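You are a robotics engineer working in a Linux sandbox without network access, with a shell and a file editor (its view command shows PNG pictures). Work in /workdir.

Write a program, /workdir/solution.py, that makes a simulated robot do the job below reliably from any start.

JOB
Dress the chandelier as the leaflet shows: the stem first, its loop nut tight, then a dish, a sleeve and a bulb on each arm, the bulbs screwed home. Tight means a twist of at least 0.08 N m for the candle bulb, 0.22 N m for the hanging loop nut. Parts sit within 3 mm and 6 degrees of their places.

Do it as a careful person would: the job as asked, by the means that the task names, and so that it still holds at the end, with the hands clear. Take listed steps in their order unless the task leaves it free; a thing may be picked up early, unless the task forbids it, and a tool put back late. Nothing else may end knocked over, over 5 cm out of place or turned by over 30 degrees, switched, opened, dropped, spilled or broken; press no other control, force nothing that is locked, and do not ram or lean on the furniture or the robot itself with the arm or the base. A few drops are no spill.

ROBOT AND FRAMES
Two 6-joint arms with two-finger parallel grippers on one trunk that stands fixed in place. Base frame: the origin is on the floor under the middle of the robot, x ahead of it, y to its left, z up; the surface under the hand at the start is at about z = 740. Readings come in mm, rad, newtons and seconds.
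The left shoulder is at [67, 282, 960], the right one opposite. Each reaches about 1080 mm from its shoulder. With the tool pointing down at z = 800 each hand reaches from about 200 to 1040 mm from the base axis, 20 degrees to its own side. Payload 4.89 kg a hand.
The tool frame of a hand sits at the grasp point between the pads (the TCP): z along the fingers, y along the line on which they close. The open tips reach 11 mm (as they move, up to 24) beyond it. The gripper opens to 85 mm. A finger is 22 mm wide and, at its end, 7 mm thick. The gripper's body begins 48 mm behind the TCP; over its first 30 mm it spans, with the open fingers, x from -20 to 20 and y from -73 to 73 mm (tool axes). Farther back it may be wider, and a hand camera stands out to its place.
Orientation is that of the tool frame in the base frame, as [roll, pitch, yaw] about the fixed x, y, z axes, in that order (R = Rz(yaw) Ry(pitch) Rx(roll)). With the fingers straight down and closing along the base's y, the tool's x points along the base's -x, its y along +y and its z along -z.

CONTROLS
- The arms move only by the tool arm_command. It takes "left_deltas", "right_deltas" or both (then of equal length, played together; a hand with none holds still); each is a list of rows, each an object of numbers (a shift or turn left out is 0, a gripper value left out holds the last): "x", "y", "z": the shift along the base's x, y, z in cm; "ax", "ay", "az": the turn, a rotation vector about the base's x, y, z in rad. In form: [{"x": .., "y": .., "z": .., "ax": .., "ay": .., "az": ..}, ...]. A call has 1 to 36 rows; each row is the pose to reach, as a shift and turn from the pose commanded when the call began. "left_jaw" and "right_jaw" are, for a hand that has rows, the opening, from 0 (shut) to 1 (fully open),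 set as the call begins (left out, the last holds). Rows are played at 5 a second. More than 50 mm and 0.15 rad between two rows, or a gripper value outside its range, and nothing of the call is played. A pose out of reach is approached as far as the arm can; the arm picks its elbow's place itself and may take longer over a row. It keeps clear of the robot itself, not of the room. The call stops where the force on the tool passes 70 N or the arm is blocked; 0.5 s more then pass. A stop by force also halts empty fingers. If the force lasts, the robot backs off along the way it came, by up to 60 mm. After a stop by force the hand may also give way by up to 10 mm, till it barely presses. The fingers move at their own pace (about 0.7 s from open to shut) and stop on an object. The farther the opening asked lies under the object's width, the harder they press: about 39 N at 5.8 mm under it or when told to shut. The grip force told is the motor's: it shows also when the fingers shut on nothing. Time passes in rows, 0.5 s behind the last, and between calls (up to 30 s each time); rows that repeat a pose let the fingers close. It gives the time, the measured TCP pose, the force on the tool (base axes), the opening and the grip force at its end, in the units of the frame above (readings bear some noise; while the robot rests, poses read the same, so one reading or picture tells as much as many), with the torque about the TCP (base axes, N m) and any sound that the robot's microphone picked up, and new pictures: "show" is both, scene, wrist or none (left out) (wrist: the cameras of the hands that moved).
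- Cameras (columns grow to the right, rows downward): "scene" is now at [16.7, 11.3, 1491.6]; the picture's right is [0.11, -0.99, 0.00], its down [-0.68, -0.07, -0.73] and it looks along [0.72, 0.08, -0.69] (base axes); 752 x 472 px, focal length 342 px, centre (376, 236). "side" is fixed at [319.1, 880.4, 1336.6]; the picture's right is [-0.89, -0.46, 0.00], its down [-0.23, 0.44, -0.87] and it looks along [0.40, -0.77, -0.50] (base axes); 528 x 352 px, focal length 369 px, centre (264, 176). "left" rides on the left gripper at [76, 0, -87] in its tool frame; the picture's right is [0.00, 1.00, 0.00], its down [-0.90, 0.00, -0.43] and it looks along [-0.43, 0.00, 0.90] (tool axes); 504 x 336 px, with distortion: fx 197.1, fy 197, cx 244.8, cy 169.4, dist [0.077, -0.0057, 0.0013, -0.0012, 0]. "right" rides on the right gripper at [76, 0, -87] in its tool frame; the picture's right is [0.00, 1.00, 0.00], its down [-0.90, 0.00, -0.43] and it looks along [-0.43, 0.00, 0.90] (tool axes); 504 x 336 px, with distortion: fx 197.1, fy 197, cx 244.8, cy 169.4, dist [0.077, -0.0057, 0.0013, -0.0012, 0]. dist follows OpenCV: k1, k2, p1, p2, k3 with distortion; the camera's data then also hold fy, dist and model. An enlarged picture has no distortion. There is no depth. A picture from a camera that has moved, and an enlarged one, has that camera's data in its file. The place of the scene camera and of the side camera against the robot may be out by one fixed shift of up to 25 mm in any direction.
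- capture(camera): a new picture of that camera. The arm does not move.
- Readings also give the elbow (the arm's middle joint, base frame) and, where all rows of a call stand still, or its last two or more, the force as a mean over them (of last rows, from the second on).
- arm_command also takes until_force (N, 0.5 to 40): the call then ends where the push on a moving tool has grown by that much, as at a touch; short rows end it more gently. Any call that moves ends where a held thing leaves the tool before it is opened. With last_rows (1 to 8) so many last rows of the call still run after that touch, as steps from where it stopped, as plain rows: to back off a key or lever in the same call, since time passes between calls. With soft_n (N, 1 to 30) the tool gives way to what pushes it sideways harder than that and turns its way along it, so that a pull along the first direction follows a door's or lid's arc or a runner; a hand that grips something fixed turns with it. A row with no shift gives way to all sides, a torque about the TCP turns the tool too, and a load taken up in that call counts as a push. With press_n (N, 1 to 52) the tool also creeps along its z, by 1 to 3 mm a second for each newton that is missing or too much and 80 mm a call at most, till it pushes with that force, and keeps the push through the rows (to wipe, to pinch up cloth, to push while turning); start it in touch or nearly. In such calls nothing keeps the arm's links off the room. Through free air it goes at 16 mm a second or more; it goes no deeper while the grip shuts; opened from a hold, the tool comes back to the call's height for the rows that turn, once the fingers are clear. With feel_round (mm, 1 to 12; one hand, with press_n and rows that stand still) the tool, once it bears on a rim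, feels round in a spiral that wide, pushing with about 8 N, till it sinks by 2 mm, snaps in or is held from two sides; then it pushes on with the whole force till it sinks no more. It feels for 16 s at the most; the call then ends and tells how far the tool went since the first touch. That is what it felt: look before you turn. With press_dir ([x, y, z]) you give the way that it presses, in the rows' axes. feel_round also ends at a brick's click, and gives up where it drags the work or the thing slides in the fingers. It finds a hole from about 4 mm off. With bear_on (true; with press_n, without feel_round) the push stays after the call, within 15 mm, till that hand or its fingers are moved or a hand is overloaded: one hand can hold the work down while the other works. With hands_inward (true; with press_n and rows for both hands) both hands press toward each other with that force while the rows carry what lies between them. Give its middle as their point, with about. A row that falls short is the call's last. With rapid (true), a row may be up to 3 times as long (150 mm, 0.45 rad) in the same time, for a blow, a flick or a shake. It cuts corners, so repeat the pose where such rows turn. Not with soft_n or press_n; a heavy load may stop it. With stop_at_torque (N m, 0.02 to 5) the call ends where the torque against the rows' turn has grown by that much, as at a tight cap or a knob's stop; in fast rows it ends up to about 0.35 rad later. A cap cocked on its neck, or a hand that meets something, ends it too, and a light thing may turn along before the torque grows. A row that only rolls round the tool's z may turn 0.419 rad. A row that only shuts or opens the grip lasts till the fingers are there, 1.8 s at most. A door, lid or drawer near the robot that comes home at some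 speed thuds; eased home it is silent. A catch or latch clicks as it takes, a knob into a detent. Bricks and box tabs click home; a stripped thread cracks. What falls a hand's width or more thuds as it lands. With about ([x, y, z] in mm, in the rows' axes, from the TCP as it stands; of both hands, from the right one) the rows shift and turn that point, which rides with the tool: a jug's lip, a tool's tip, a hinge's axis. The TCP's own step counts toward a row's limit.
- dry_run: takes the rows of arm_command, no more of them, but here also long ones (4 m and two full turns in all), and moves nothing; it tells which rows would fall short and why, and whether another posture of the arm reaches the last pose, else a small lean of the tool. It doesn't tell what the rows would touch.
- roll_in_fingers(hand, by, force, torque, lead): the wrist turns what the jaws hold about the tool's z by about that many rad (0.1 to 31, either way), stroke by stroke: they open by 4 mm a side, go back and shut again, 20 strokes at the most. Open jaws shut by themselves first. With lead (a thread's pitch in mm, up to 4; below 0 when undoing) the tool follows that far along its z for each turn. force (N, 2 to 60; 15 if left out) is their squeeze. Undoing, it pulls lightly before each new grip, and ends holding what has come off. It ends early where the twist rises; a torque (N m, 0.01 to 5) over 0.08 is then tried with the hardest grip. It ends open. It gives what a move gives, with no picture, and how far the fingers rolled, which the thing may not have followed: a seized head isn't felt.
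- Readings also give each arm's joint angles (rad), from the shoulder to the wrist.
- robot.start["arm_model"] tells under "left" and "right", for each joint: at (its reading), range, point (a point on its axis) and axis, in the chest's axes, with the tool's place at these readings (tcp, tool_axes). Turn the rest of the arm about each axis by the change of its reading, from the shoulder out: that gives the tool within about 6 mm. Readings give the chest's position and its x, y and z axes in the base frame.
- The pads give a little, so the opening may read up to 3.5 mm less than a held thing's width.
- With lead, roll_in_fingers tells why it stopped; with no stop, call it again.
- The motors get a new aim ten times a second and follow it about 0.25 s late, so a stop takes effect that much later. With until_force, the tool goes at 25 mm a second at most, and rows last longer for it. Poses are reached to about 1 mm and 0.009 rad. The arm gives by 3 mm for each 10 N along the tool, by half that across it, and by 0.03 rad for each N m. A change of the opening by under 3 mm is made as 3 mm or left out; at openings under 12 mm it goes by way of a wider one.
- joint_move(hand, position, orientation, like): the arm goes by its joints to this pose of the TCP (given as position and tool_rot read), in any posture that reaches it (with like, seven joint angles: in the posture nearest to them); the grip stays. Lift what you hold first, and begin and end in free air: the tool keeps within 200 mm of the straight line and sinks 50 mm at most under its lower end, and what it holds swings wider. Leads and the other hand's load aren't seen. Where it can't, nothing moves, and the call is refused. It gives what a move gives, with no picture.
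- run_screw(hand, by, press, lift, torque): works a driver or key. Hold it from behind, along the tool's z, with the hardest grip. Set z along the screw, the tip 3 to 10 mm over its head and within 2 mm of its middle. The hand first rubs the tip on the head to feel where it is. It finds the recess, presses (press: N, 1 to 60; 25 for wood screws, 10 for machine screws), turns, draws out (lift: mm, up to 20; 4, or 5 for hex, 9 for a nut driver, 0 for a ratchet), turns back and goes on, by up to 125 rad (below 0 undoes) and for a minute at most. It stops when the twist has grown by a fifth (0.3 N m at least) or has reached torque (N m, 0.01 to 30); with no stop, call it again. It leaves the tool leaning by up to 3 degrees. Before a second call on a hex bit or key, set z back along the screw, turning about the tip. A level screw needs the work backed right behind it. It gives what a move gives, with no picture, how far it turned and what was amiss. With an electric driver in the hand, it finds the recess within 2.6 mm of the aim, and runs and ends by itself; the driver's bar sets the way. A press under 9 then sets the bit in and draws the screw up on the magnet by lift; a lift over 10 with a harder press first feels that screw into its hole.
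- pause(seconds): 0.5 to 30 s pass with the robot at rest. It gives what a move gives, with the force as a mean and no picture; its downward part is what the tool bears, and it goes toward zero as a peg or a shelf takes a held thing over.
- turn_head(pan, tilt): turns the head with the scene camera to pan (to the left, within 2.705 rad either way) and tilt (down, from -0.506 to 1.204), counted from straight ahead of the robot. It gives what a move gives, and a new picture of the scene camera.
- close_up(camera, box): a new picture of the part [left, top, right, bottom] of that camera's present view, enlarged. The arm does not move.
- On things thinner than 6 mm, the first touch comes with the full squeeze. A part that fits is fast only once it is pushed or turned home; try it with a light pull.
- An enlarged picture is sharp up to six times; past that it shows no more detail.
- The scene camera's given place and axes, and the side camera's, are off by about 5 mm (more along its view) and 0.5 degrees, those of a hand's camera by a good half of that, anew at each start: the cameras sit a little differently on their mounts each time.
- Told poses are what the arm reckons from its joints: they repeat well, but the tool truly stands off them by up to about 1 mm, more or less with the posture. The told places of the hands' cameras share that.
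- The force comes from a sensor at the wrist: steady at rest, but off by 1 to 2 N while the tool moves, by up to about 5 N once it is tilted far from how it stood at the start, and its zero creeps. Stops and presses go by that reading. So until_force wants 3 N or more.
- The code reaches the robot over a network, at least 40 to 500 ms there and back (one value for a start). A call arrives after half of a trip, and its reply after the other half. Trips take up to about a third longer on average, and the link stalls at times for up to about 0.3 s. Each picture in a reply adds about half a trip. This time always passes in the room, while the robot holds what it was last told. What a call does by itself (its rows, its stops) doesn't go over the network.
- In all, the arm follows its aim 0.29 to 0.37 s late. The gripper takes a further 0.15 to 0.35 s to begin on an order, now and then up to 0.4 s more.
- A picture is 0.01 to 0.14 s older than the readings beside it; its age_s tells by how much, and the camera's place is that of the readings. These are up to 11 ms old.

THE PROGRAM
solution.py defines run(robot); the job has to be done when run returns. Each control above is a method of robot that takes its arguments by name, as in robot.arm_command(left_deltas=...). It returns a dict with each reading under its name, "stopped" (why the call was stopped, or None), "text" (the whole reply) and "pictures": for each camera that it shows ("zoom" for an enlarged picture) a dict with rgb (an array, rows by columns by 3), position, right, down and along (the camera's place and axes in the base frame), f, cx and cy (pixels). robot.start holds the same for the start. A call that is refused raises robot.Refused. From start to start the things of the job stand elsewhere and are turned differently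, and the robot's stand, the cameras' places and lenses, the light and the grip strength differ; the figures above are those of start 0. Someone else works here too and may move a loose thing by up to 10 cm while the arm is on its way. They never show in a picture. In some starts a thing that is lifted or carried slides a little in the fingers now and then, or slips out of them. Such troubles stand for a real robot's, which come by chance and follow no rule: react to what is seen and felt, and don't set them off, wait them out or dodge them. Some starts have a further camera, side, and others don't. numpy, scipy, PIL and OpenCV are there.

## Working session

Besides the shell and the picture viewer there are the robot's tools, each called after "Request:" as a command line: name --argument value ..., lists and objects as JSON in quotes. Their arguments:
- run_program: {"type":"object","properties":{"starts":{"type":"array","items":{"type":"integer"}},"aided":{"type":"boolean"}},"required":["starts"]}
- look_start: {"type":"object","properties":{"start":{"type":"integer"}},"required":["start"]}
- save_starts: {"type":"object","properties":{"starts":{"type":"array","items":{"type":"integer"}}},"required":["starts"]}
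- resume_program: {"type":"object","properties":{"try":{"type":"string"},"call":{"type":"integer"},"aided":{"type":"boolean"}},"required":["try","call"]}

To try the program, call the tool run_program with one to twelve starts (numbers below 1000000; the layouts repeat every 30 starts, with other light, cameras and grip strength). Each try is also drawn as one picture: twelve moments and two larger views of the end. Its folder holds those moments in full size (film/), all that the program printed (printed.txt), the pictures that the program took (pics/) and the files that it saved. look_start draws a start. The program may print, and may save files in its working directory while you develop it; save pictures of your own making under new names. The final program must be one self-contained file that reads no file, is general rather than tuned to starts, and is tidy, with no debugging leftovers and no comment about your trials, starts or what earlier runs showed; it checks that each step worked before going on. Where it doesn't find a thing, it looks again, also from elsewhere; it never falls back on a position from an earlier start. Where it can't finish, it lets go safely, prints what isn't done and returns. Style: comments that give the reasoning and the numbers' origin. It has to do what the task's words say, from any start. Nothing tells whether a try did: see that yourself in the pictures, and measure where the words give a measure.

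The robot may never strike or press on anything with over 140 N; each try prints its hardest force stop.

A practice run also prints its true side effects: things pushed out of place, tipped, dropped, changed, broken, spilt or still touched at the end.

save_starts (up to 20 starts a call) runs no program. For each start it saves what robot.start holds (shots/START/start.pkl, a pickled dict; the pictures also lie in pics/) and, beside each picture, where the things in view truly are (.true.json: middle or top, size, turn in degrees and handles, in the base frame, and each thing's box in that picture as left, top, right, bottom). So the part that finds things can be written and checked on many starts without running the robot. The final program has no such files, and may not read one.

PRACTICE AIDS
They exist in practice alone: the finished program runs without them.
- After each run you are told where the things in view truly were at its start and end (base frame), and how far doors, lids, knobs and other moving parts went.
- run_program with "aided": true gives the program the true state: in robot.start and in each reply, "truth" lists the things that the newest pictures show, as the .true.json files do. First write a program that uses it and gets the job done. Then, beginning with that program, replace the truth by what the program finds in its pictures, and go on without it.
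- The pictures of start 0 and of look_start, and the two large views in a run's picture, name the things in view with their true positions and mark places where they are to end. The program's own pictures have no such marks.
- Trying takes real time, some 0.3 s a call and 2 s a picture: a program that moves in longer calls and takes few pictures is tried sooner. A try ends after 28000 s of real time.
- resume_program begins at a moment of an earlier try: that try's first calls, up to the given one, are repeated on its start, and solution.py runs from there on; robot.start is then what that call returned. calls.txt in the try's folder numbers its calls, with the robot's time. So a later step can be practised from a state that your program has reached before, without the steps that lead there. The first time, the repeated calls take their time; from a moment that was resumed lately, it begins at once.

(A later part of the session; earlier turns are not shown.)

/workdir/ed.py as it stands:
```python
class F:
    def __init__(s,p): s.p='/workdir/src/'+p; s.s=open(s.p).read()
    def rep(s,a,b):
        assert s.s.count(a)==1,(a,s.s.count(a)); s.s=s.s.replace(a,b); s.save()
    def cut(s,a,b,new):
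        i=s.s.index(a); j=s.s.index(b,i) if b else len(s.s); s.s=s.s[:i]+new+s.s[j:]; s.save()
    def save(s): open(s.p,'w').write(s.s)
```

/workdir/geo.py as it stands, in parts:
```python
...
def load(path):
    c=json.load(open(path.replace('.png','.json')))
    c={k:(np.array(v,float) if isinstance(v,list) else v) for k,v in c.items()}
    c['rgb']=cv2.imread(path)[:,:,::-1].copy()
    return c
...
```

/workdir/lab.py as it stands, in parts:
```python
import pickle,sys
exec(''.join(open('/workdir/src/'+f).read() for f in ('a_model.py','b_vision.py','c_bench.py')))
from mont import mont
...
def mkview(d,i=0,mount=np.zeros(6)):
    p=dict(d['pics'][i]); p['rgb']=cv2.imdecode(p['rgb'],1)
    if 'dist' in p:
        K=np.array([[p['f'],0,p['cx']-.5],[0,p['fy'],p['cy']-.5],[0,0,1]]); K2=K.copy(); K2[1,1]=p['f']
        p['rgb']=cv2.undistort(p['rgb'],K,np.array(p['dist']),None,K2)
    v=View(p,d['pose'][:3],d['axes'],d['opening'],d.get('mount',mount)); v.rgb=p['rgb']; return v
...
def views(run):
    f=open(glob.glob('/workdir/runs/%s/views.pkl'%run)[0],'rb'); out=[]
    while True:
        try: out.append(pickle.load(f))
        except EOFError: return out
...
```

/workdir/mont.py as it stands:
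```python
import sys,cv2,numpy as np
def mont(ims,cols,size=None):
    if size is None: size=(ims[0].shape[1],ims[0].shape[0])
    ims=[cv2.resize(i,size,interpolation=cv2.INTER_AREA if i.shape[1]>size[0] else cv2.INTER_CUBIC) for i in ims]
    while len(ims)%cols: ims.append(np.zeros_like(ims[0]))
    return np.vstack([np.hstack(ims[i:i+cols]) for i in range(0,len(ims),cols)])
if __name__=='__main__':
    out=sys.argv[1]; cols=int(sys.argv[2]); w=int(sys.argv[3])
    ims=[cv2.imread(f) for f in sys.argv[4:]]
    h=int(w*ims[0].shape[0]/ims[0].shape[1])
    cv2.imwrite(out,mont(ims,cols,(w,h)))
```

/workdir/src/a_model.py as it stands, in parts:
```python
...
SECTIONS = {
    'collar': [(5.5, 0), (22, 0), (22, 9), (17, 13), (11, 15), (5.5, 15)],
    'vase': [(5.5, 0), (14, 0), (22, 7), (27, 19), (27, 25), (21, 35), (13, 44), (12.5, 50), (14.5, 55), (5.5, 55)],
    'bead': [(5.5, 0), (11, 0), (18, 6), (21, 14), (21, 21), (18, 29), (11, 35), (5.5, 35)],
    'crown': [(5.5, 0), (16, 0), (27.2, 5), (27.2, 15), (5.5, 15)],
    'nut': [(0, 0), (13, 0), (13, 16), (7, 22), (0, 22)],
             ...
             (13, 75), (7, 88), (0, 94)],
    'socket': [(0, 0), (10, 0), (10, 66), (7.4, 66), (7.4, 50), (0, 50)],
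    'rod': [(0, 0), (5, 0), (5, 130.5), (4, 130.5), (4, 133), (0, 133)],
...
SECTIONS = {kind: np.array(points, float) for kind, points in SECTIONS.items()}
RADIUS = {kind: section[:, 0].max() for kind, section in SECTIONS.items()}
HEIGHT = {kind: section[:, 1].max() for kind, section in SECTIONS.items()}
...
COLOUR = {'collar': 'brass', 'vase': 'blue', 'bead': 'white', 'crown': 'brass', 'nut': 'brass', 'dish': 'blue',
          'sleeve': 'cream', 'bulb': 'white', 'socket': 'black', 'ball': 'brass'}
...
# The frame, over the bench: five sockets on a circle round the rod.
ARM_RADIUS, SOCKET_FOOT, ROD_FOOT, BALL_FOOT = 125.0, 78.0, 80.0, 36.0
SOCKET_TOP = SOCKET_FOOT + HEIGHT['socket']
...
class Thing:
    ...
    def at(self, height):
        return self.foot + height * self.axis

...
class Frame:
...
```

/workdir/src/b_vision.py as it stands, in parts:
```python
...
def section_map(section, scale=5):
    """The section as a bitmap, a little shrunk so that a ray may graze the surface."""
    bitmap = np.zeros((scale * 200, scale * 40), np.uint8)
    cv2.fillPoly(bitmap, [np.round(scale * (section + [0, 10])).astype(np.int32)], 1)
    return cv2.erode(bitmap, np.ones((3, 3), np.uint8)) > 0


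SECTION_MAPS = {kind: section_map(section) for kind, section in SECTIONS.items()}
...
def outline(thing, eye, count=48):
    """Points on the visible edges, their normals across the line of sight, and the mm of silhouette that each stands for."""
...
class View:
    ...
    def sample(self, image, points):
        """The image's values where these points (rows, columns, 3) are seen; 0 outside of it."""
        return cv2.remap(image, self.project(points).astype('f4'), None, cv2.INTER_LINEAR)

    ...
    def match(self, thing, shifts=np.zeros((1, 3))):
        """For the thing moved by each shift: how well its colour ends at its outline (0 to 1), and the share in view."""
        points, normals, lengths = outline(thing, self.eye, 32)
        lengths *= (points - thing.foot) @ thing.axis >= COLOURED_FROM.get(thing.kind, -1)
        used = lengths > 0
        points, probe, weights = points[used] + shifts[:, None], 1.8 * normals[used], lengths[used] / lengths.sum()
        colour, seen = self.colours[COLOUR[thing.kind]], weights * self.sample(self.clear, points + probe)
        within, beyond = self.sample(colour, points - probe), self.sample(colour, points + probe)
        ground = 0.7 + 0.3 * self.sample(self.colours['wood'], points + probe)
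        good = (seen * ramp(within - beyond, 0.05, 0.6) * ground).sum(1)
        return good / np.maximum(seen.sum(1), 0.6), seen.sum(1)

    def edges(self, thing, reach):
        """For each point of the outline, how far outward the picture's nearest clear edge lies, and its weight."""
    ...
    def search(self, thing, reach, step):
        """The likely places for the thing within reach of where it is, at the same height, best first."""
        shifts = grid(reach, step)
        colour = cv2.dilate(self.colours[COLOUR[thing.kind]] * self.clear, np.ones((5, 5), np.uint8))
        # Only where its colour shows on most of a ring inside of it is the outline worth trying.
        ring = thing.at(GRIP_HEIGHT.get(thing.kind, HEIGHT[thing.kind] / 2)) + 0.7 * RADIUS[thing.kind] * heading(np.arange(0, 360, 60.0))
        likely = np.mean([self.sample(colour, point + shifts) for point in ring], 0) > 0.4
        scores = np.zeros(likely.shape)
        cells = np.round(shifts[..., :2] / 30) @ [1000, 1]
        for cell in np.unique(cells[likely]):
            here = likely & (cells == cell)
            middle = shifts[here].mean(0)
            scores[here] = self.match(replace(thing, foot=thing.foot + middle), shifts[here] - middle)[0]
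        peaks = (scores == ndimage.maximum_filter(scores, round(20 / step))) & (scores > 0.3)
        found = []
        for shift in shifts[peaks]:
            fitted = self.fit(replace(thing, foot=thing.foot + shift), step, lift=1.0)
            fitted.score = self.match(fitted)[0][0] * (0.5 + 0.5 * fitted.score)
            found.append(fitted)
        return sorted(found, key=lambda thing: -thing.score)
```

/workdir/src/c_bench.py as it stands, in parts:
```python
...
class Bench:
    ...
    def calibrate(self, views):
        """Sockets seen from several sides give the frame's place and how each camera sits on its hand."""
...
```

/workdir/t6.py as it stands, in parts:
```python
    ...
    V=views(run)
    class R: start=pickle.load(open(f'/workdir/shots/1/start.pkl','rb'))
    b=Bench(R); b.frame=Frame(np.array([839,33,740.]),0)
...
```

View /workdir/v/a.png

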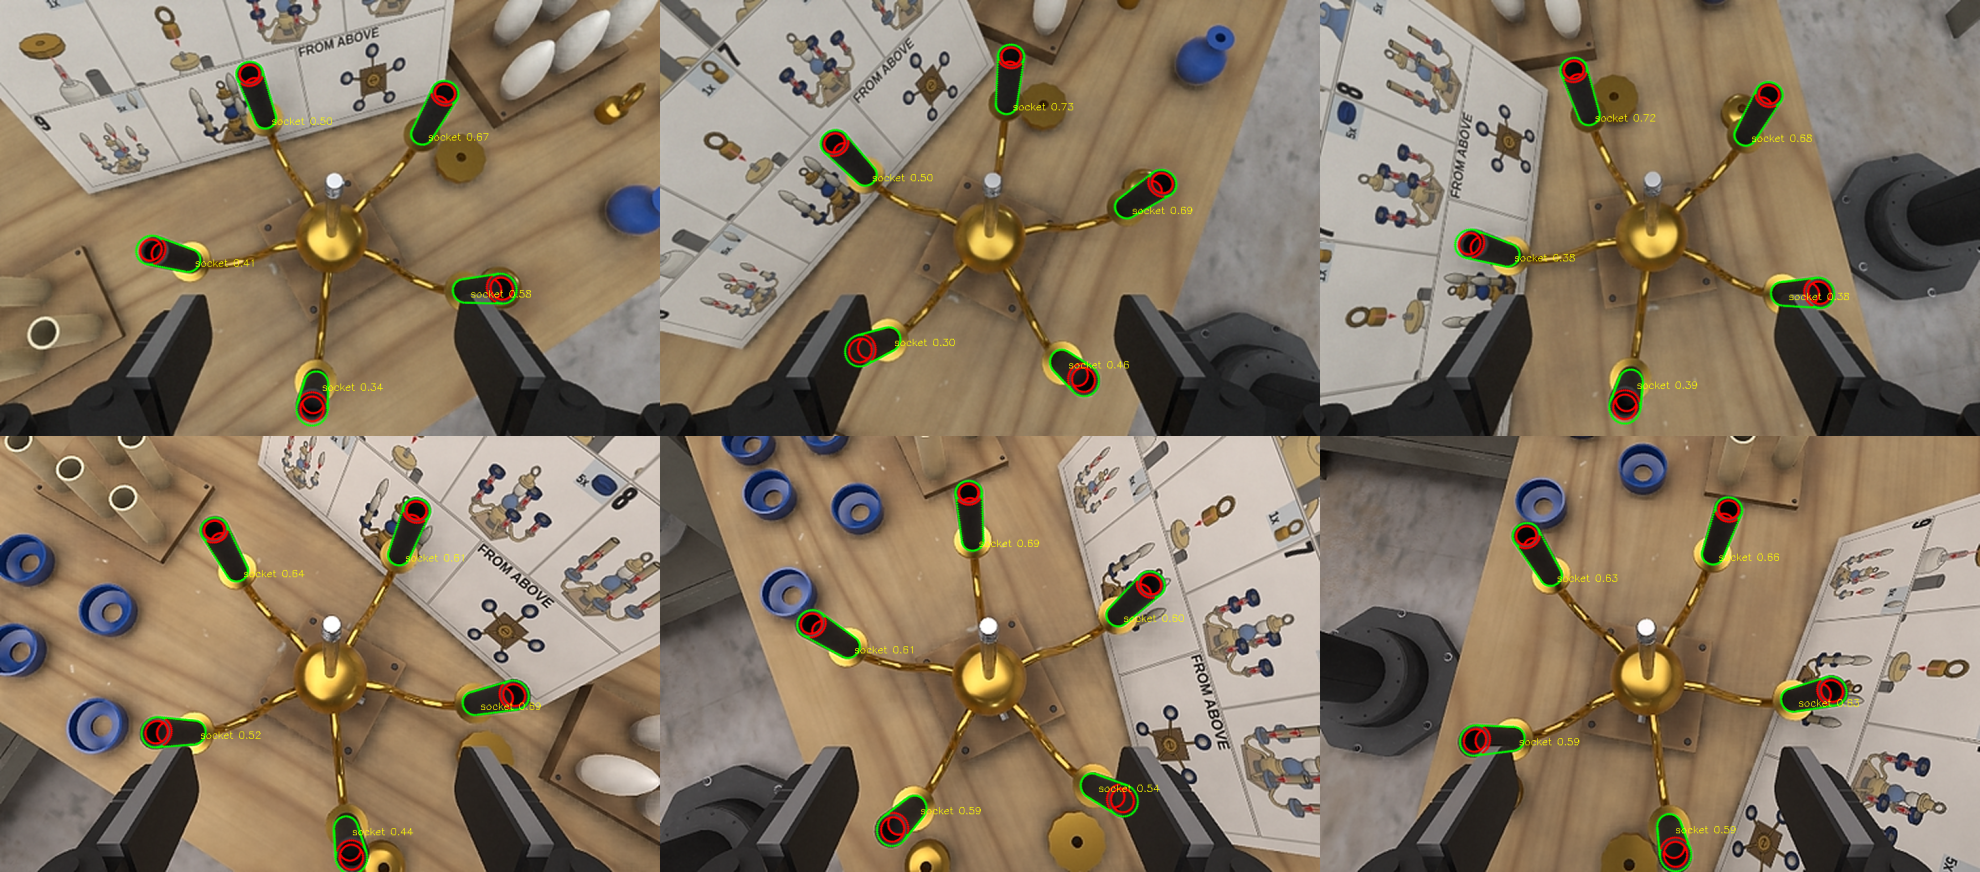

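```bash
cd /workdir && python3 - <<'E'
from ed import F
f=F('b_vision.py')
f.cut("        colour = cv2.dilate(self.colours","        scores = np.zeros(likely",'''        # Only where its colour fills a good part of its width is the outline worth trying.
        core = thing.at(HEIGHT[thing.kind] * 0.6)
        width = int(1.4 * RADIUS[thing.kind] * self.focal / (self.eye[2] - core[2])) + 1
        likely = self.sample(cv2.blur(self.colours[COLOUR[thing.kind]] * self.clear, (width, width)), core + shifts) > 0.3
''')
f.rep("""        used = lengths > 0
""","""        used = lengths > 0
        if not used.any():
            return np.zeros((2, len(shifts)))
""")
f=F('a_model.py')
f.rep("'socket': [(0, 0), (10, 0), (10, 66), (7.4, 66), (7.4, 50), (0, 50)]","'socket': [(0, 0), (10.1, 0), (10.1, 65.7), (7.4, 65.7), (7.4, 47.5), (0, 47.5)]")
f.rep("125.0, 78.0, 80.0, 36.0","125.0, 78.6, 80.0, 36.0")
E
python3 t6.py 009_start6 009_start17 2>&1 | cut -c1-230
```

```text
calib [839.46  29.31 740.  ] -0.15525717382996776 [array([ 0.71,  1.05, -3.76,  0.02,  0.  ,  0.04]), array([ 1.84, -1.42, -1.47,  0.02, -0.14, -0.01])] 28 rms 0.21387059262655592
0 l 2.0s 10 sle 0.74, sle 0.73, dis 0.64, dis 0.63, sle 0.63, dis 0.62, dis 0.62, dis 0.55, sle 0.53, sle 0.51
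1 r 4.0s 20 cro 0.90, bul 0.85, bul 0.84[-0. -2.], bul 0.83[-1. -2.], bul 0.82, bul 0.81, bea 0.80, nut 0.78L120, col 0.72, vas 0.68
2 l 4.1s 20 col 0.92[-1. -2.], bul 0.68[-1. -1.], dis 0.62, dis 0.61, dis 0.60, dis 0.58, sle 0.58, sle 0.57[-0. -2.], sle 0.50[-0. -2.], sle 0.45[-0. -2.]
3 l 4.5s 20 col 0.91, bul 0.69, nut 0.68L120, dis 0.55, sle 0.52, bul 0.51[-2.  0.]
4 l 4.1s 20 col 0.89, vas 0.74, dis 0.66
5 l 3.8s 20 col 0.84[-2. -1.], dis 0.69
6 r 3.1s 20 bul 0.88, dis 0.65, dis 0.65, dis 0.60, dis 0.55, sle 0.47[ 0. -2.], sle 0.46[ 0. -2.]
7 r 2.9s 20 dis 0.63, dis 0.53
8 r 3.0s 20 dis 0.60, dis 0.54
9 r 3.8s 20 bul 0.88[-2. -1.], bul 0.86, bul 0.85[-1. -1.], bul 0.85, nut 0.84L120, bul 0.82, vas 0.71, col 0.67, dis 0.62, dis 0.53, sle 0.40[-0. -3.]
10 r 4.5s 20 bul 0.92, bul 0.92, bul 0.89, cro 0.85, bul 0.85, bul 0.84[-1. -2.], nut 0.80L120, col 0.65
11 r 4.1s 20 cro 0.96, col 0.87, nut 0.78L120, vas 0.73
12 l 2.4s 20 sle 0.81, sle 0.68, sle 0.68, sle 0.64, sle 0.60, dis 0.59
13 l 2.5s 20 dis 0.67[-1. -1.], dis 0.66, dis 0.63
14 l 2.7s 20 sle 0.72, dis 0.67, dis 0.62, dis 0.59, dis 0.58, dis 0.57, sle 0.55, sle 0.53, sle 0.50, sle 0.45
15 r 1.5s 20 bul 0.95, col 0.85, bul 0.83
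16 r 1.3s 20 bea 0.90, col 0.79, nut 0.78L120, vas 0.58
17 r 1.1s 19 bul 0.95, col 0.92, nut 0.69L120, vas 0.63
18 r 1.4s 19 cro 0.80
19 r 1.6s 19 bul 0.90, bul 0.84, nut 0.59L120
20 l 0.3s 19 dis 0.81, dis 0.76
21 l 0.4s 19 sle 0.60, sle 0.57, sle 0.55
22 r 1.2s 19 bul 0.99, bul 0.84, bul 0.77, nut 0.69L120
calib [840.14  30.77 740.  ] 0.022781887974886006 [array([-0.79, -1.59, -0.34, -0.12,  0.14, -0.05]), array([ 0.52,  0.85,  8.42,  0.05, -0.14, -0.  ])] 27 rms 0.127728611536551
0 l 2.0s 10 sle 0.73, sle 0.72, dis 0.68, sle 0.65, dis 0.64, dis 0.60, sle 0.60, dis 0.60, dis 0.58[-1.  2.], sle 0.55
1 r 4.1s 20 cro 0.91, col 0.88, bea 0.88, bul 0.87, bul 0.86, bul 0.85, bul 0.84, vas 0.79, bul 0.78, nut 0.72L120
2 l 3.9s 20 cro 0.95[0. 2.], bul 0.69[0. 3.], sle 0.66, sle 0.64, dis 0.63, dis 0.63, dis 0.62[1. 2.], sle 0.60, sle 0.41
3 l 4.1s 20 cro 0.82[-0.  2.], nut 0.71L120, bul 0.69, sle 0.66[0. 2.]
4 l 3.5s 20 cro 0.82[0. 2.], vas 0.77[1. 2.]
5 l 3.6s 20 
6 r 3.4s 20 bul 0.80, dis 0.61, sle 0.61, dis 0.60, sle 0.48
7 r 3.9s 20 cro 0.80, dis 0.60, dis 0.60, dis 0.59
8 r 3.7s 20 dis 0.62, dis 0.59
9 r 5.3s 20 bea 0.93, bul 0.88, bul 0.88, bul 0.87, nut 0.85L120, bul 0.85, bul 0.85, vas 0.79, col 0.67, cro 0.66
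10 r 4.4s 20 bul 0.95, bul 0.94, bul 0.89, bul 0.86, cro 0.85, bul 0.85, nut 0.82L120
11 r 4.3s 20 cro 0.95[0. 2.], col 0.84, vas 0.83[0. 2.], nut 0.77L120
12 l 3.1s 20 sle 0.78, sle 0.73, sle 0.70, sle 0.66, sle 0.62, dis 0.57
13 l 3.3s 20 dis 0.68[-1.  1.], dis 0.68
14 l 3.1s 20 sle 0.68, dis 0.63[-1.  1.], dis 0.63[-1.  1.], dis 0.62, sle 0.62, dis 0.58, dis 0.56, sle 0.56[-1.  2.], sle 0.53, sle 0.49
15 r 0.9s 20 cro 0.89[-0.  2.], col 0.81
16 r 1.3s 20 nut 0.73L120, vas 0.65
17 r 1.0s 19 bul 0.96, nut 0.64L120
18 r 1.6s 19 cro 0.81
19 r 1.3s 19 bul 0.90, bul 0.88, nut 0.55L120
20 l 0.6s 19 dis 0.85, dis 0.79, dis 0.76, dis 0.73
21 l 0.4s 19 sle 0.66, sle 0.64, sle 0.62
22 r 1.3s 19 bul 0.99, bul 0.84, bul 0.81, nut 0.67L120
bead (21.0, 14.0) 52 [-0.32 -0.23 -0.12]
bead (21.0, 21.0) 62 [-0.45 -0.24 -0.07]
bead (5.5, 35.0) 144 [0.04 0.13 0.35]
bulb (6.5, 4.0) 170 [-2.43 -0.64  0.22]
bulb (9.0, 16.5) 157 [-0.34 -0.15  0.17]
bulb (13.0, 26.0) 100 [0.19 0.33 0.56]
bulb (15.5, 35.0) 146 [0.38 0.64 0.82]
bulb (17.0, 50.0) 108 [0.04 0.15 0.28]
bulb (16.5, 60.0) 290 [-0.12  0.01  0.13]
bulb (13.0, 75.0) 152 [-0.08  0.05  0.29]
bulb (7.0, 88.0) 267 [-0.05  0.06  0.23]
collar (5.5, 0.0) 100 [-0.85 -0.44 -0.02]
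collar (22.0, 0.0) 94 [-0.65 -0.35 -0.22]
collar (22.0, 9.0) 210 [-0.28 -0.2  -0.1 ]
collar (5.5, 15.0) 336 [0.05 0.14 0.26]
crown (5.5, 0.0) 82 [-0.64 -0.18 -0.07]
crown (27.2, 5.0) 68 [-1.38 -1.   -0.6 ]
crown (27.2, 15.0) 279 [-0.44 -0.1   0.27]
crown (5.5, 15.0) 288 [0.05 0.21 0.47]
dish (11.0, 0.0) 634 [-0.54 -0.25 -0.04]
dish (28.0, 0.0) 360 [-2.32 -1.31 -0.68]
dish (28.0, 16.0) 1104 [0.08 0.25 0.51]
dish (25.5, 16.0) 1052 [-2.9  -2.62 -1.75]
dish (25.5, 4.0) 641 [-0.14  0.28  1.16]
dish (11.0, 3.0) 1104 [0.14 0.29 0.49]
nut (13.0, 0.0) 183 [-0.21  0.02  0.39]
nut (13.0, 16.0) 169 [0.2  0.77 1.26]
sleeve (14.0, 0.0) 74 [-0.14  0.14  1.88]
sleeve (14.0, 60.0) 1131 [0.03 0.22 0.35]
sleeve (11.0, 60.0) 1140 [0.14 0.36 0.5 ]
vase (5.5, 0.0) 66 [-0.86 -0.1   0.05]
vase (27.0, 19.0) 52 [-0.9  -0.66 -0.37]
vase (27.0, 25.0) 168 [-1.18 -0.88 -0.64]
vase (14.5, 55.0) 216 [0.38 0.54 0.66]
vase (5.5, 55.0) 222 [0.   0.09 0.31]
```

View /workdir/v/a.png

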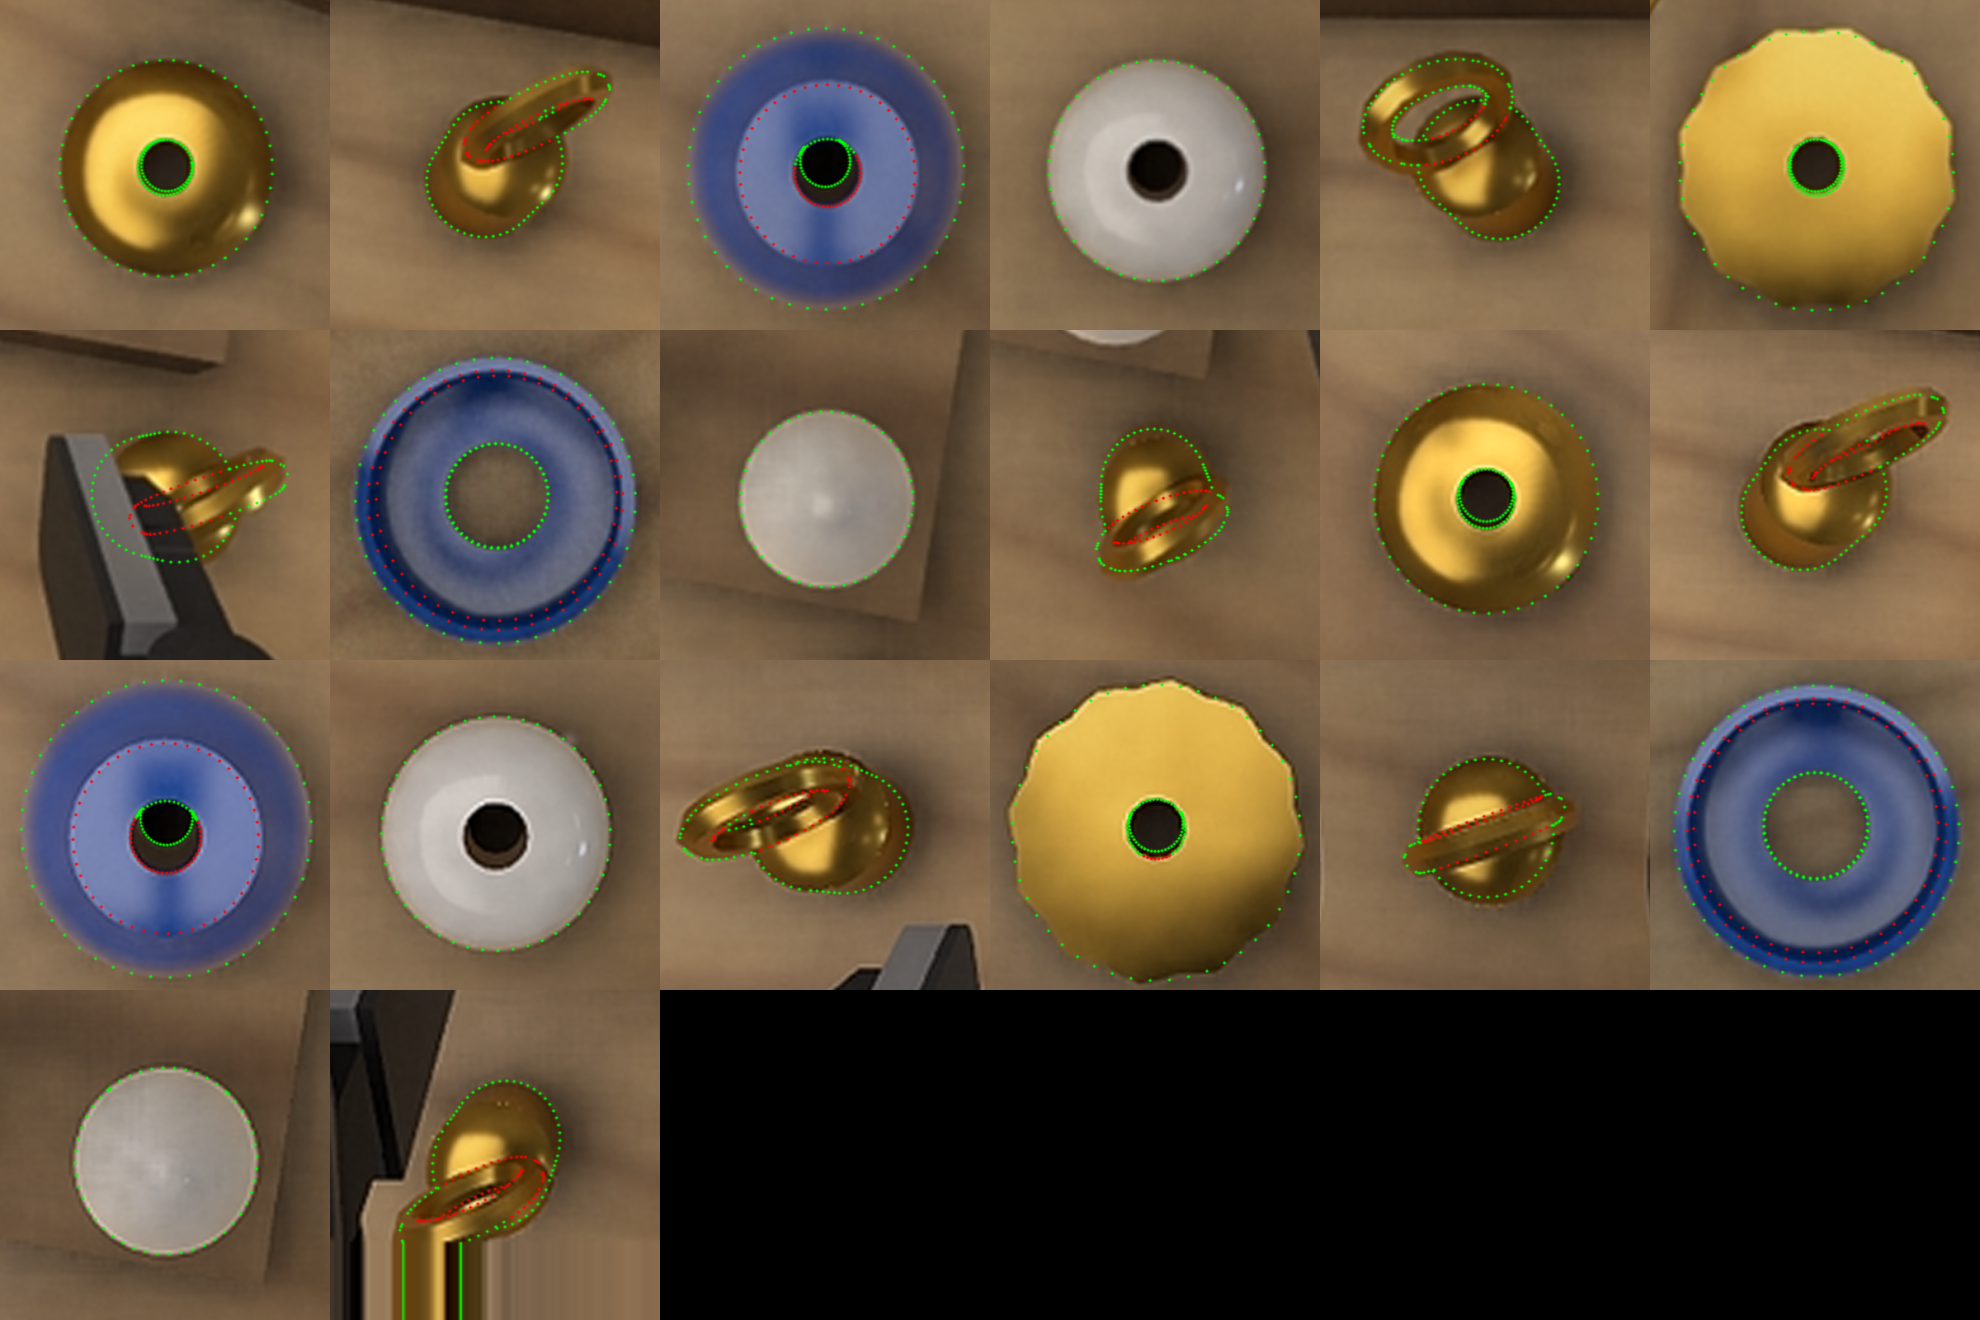

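```bash
cd /workdir && cat > t7.py <<'E'
from lab import *
import lab
obs=[]
for run in ('009_start6','009_start17'):
    V=views(run)
    class R: start=pickle.load(open(f'/workdir/shots/1/start.pkl','rb'))
    b=Bench(R); b.frame=Frame(np.array([839,33,740.]),0)
    b.calibrate([(int(d['hand']=='right'),mkview(d)) for d in V[3:9]])
    for n in (1,9,10,11,16,17,19):
        d=V[n]; d['mount']=b.hands[1].mount; v=mkview(d)
        t=v.search(Thing('nut',np.array([818,-326,740.]),loop=120),12,3)
        if t and v.match(t[0])[1][0]>.9: obs.append((run,v,t[0]))
print(len(obs))
def setp(p):
    r,h1,r2,h2,lh,lr,w,th=p[:8]
    SECTIONS['nut']=np.array([(0,0),(r,0),(r,h1),(r2,h2),(0,h2)])
    SECTIONS['loop']=np.array([(lr+w*np.cos(a),th*np.sin(a)) for a in np.radians(np.arange(22.5,360,45))])
    for k in('nut','loop'): SECTION_MAPS[k]=section_map(SECTIONS[k])
    lab.LOOP_HEIGHT=lh
def cost(p):
    setp(p); c=[]
    for run,v,t in obs:
        i=8+3*(run[-2:]=='17'); t=Thing('nut',np.r_[p[i:i+2],740],loop=p[i+2])
        P,N,L=outline(t,v.eye); _,_,o,w=v.edges(t,2.)
        m=L>0; c.append(np.average(np.minimum(np.abs(o[m]),1.2)*w[m]+1.2*(1-w[m]),weights=L[m]))
    return np.mean(c)
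p=np.r_[13,18,7,24,37,13,2.5,2.5,obs[0][2].foot[:2],115,obs[-1][2].foot[:2],115]; c=cost(p)
for s in (2,1,1,.5,.5,.25,.25):
    for i in range(len(p)):
        for d in (s,-s):
            while True:
                q=p.copy(); q[i]+=d*(4 if i in(10,13) else .5 if i in(0,6,7,8,9,11,12) else 1); e=cost(q)
                if e<c: p,c=q,e
                else: break
print(p,c)
E
python3 t7.py
```

```text
calib [839.46  29.31 740.  ] -0.15525717382996776 [array([ 0.71,  1.05, -3.76,  0.02,  0.  ,  0.04]), array([ 1.84, -1.42, -1.47,  0.02, -0.14, -0.01])] 28 rms 0.21387059262655592
calib [840.14  30.77 740.  ] 0.022781887974886006 [array([-0.79, -1.59, -0.34, -0.12,  0.14, -0.05]), array([ 0.52,  0.85,  8.42,  0.05, -0.14, -0.  ])] 27 rms 0.127728611536551
13
[  13.5    17.      8.     25.5    35.     12.5     2.88    3.    823.15 -322.18  125.    814.87 -330.78  118.  ] 0.42556792442944585
```

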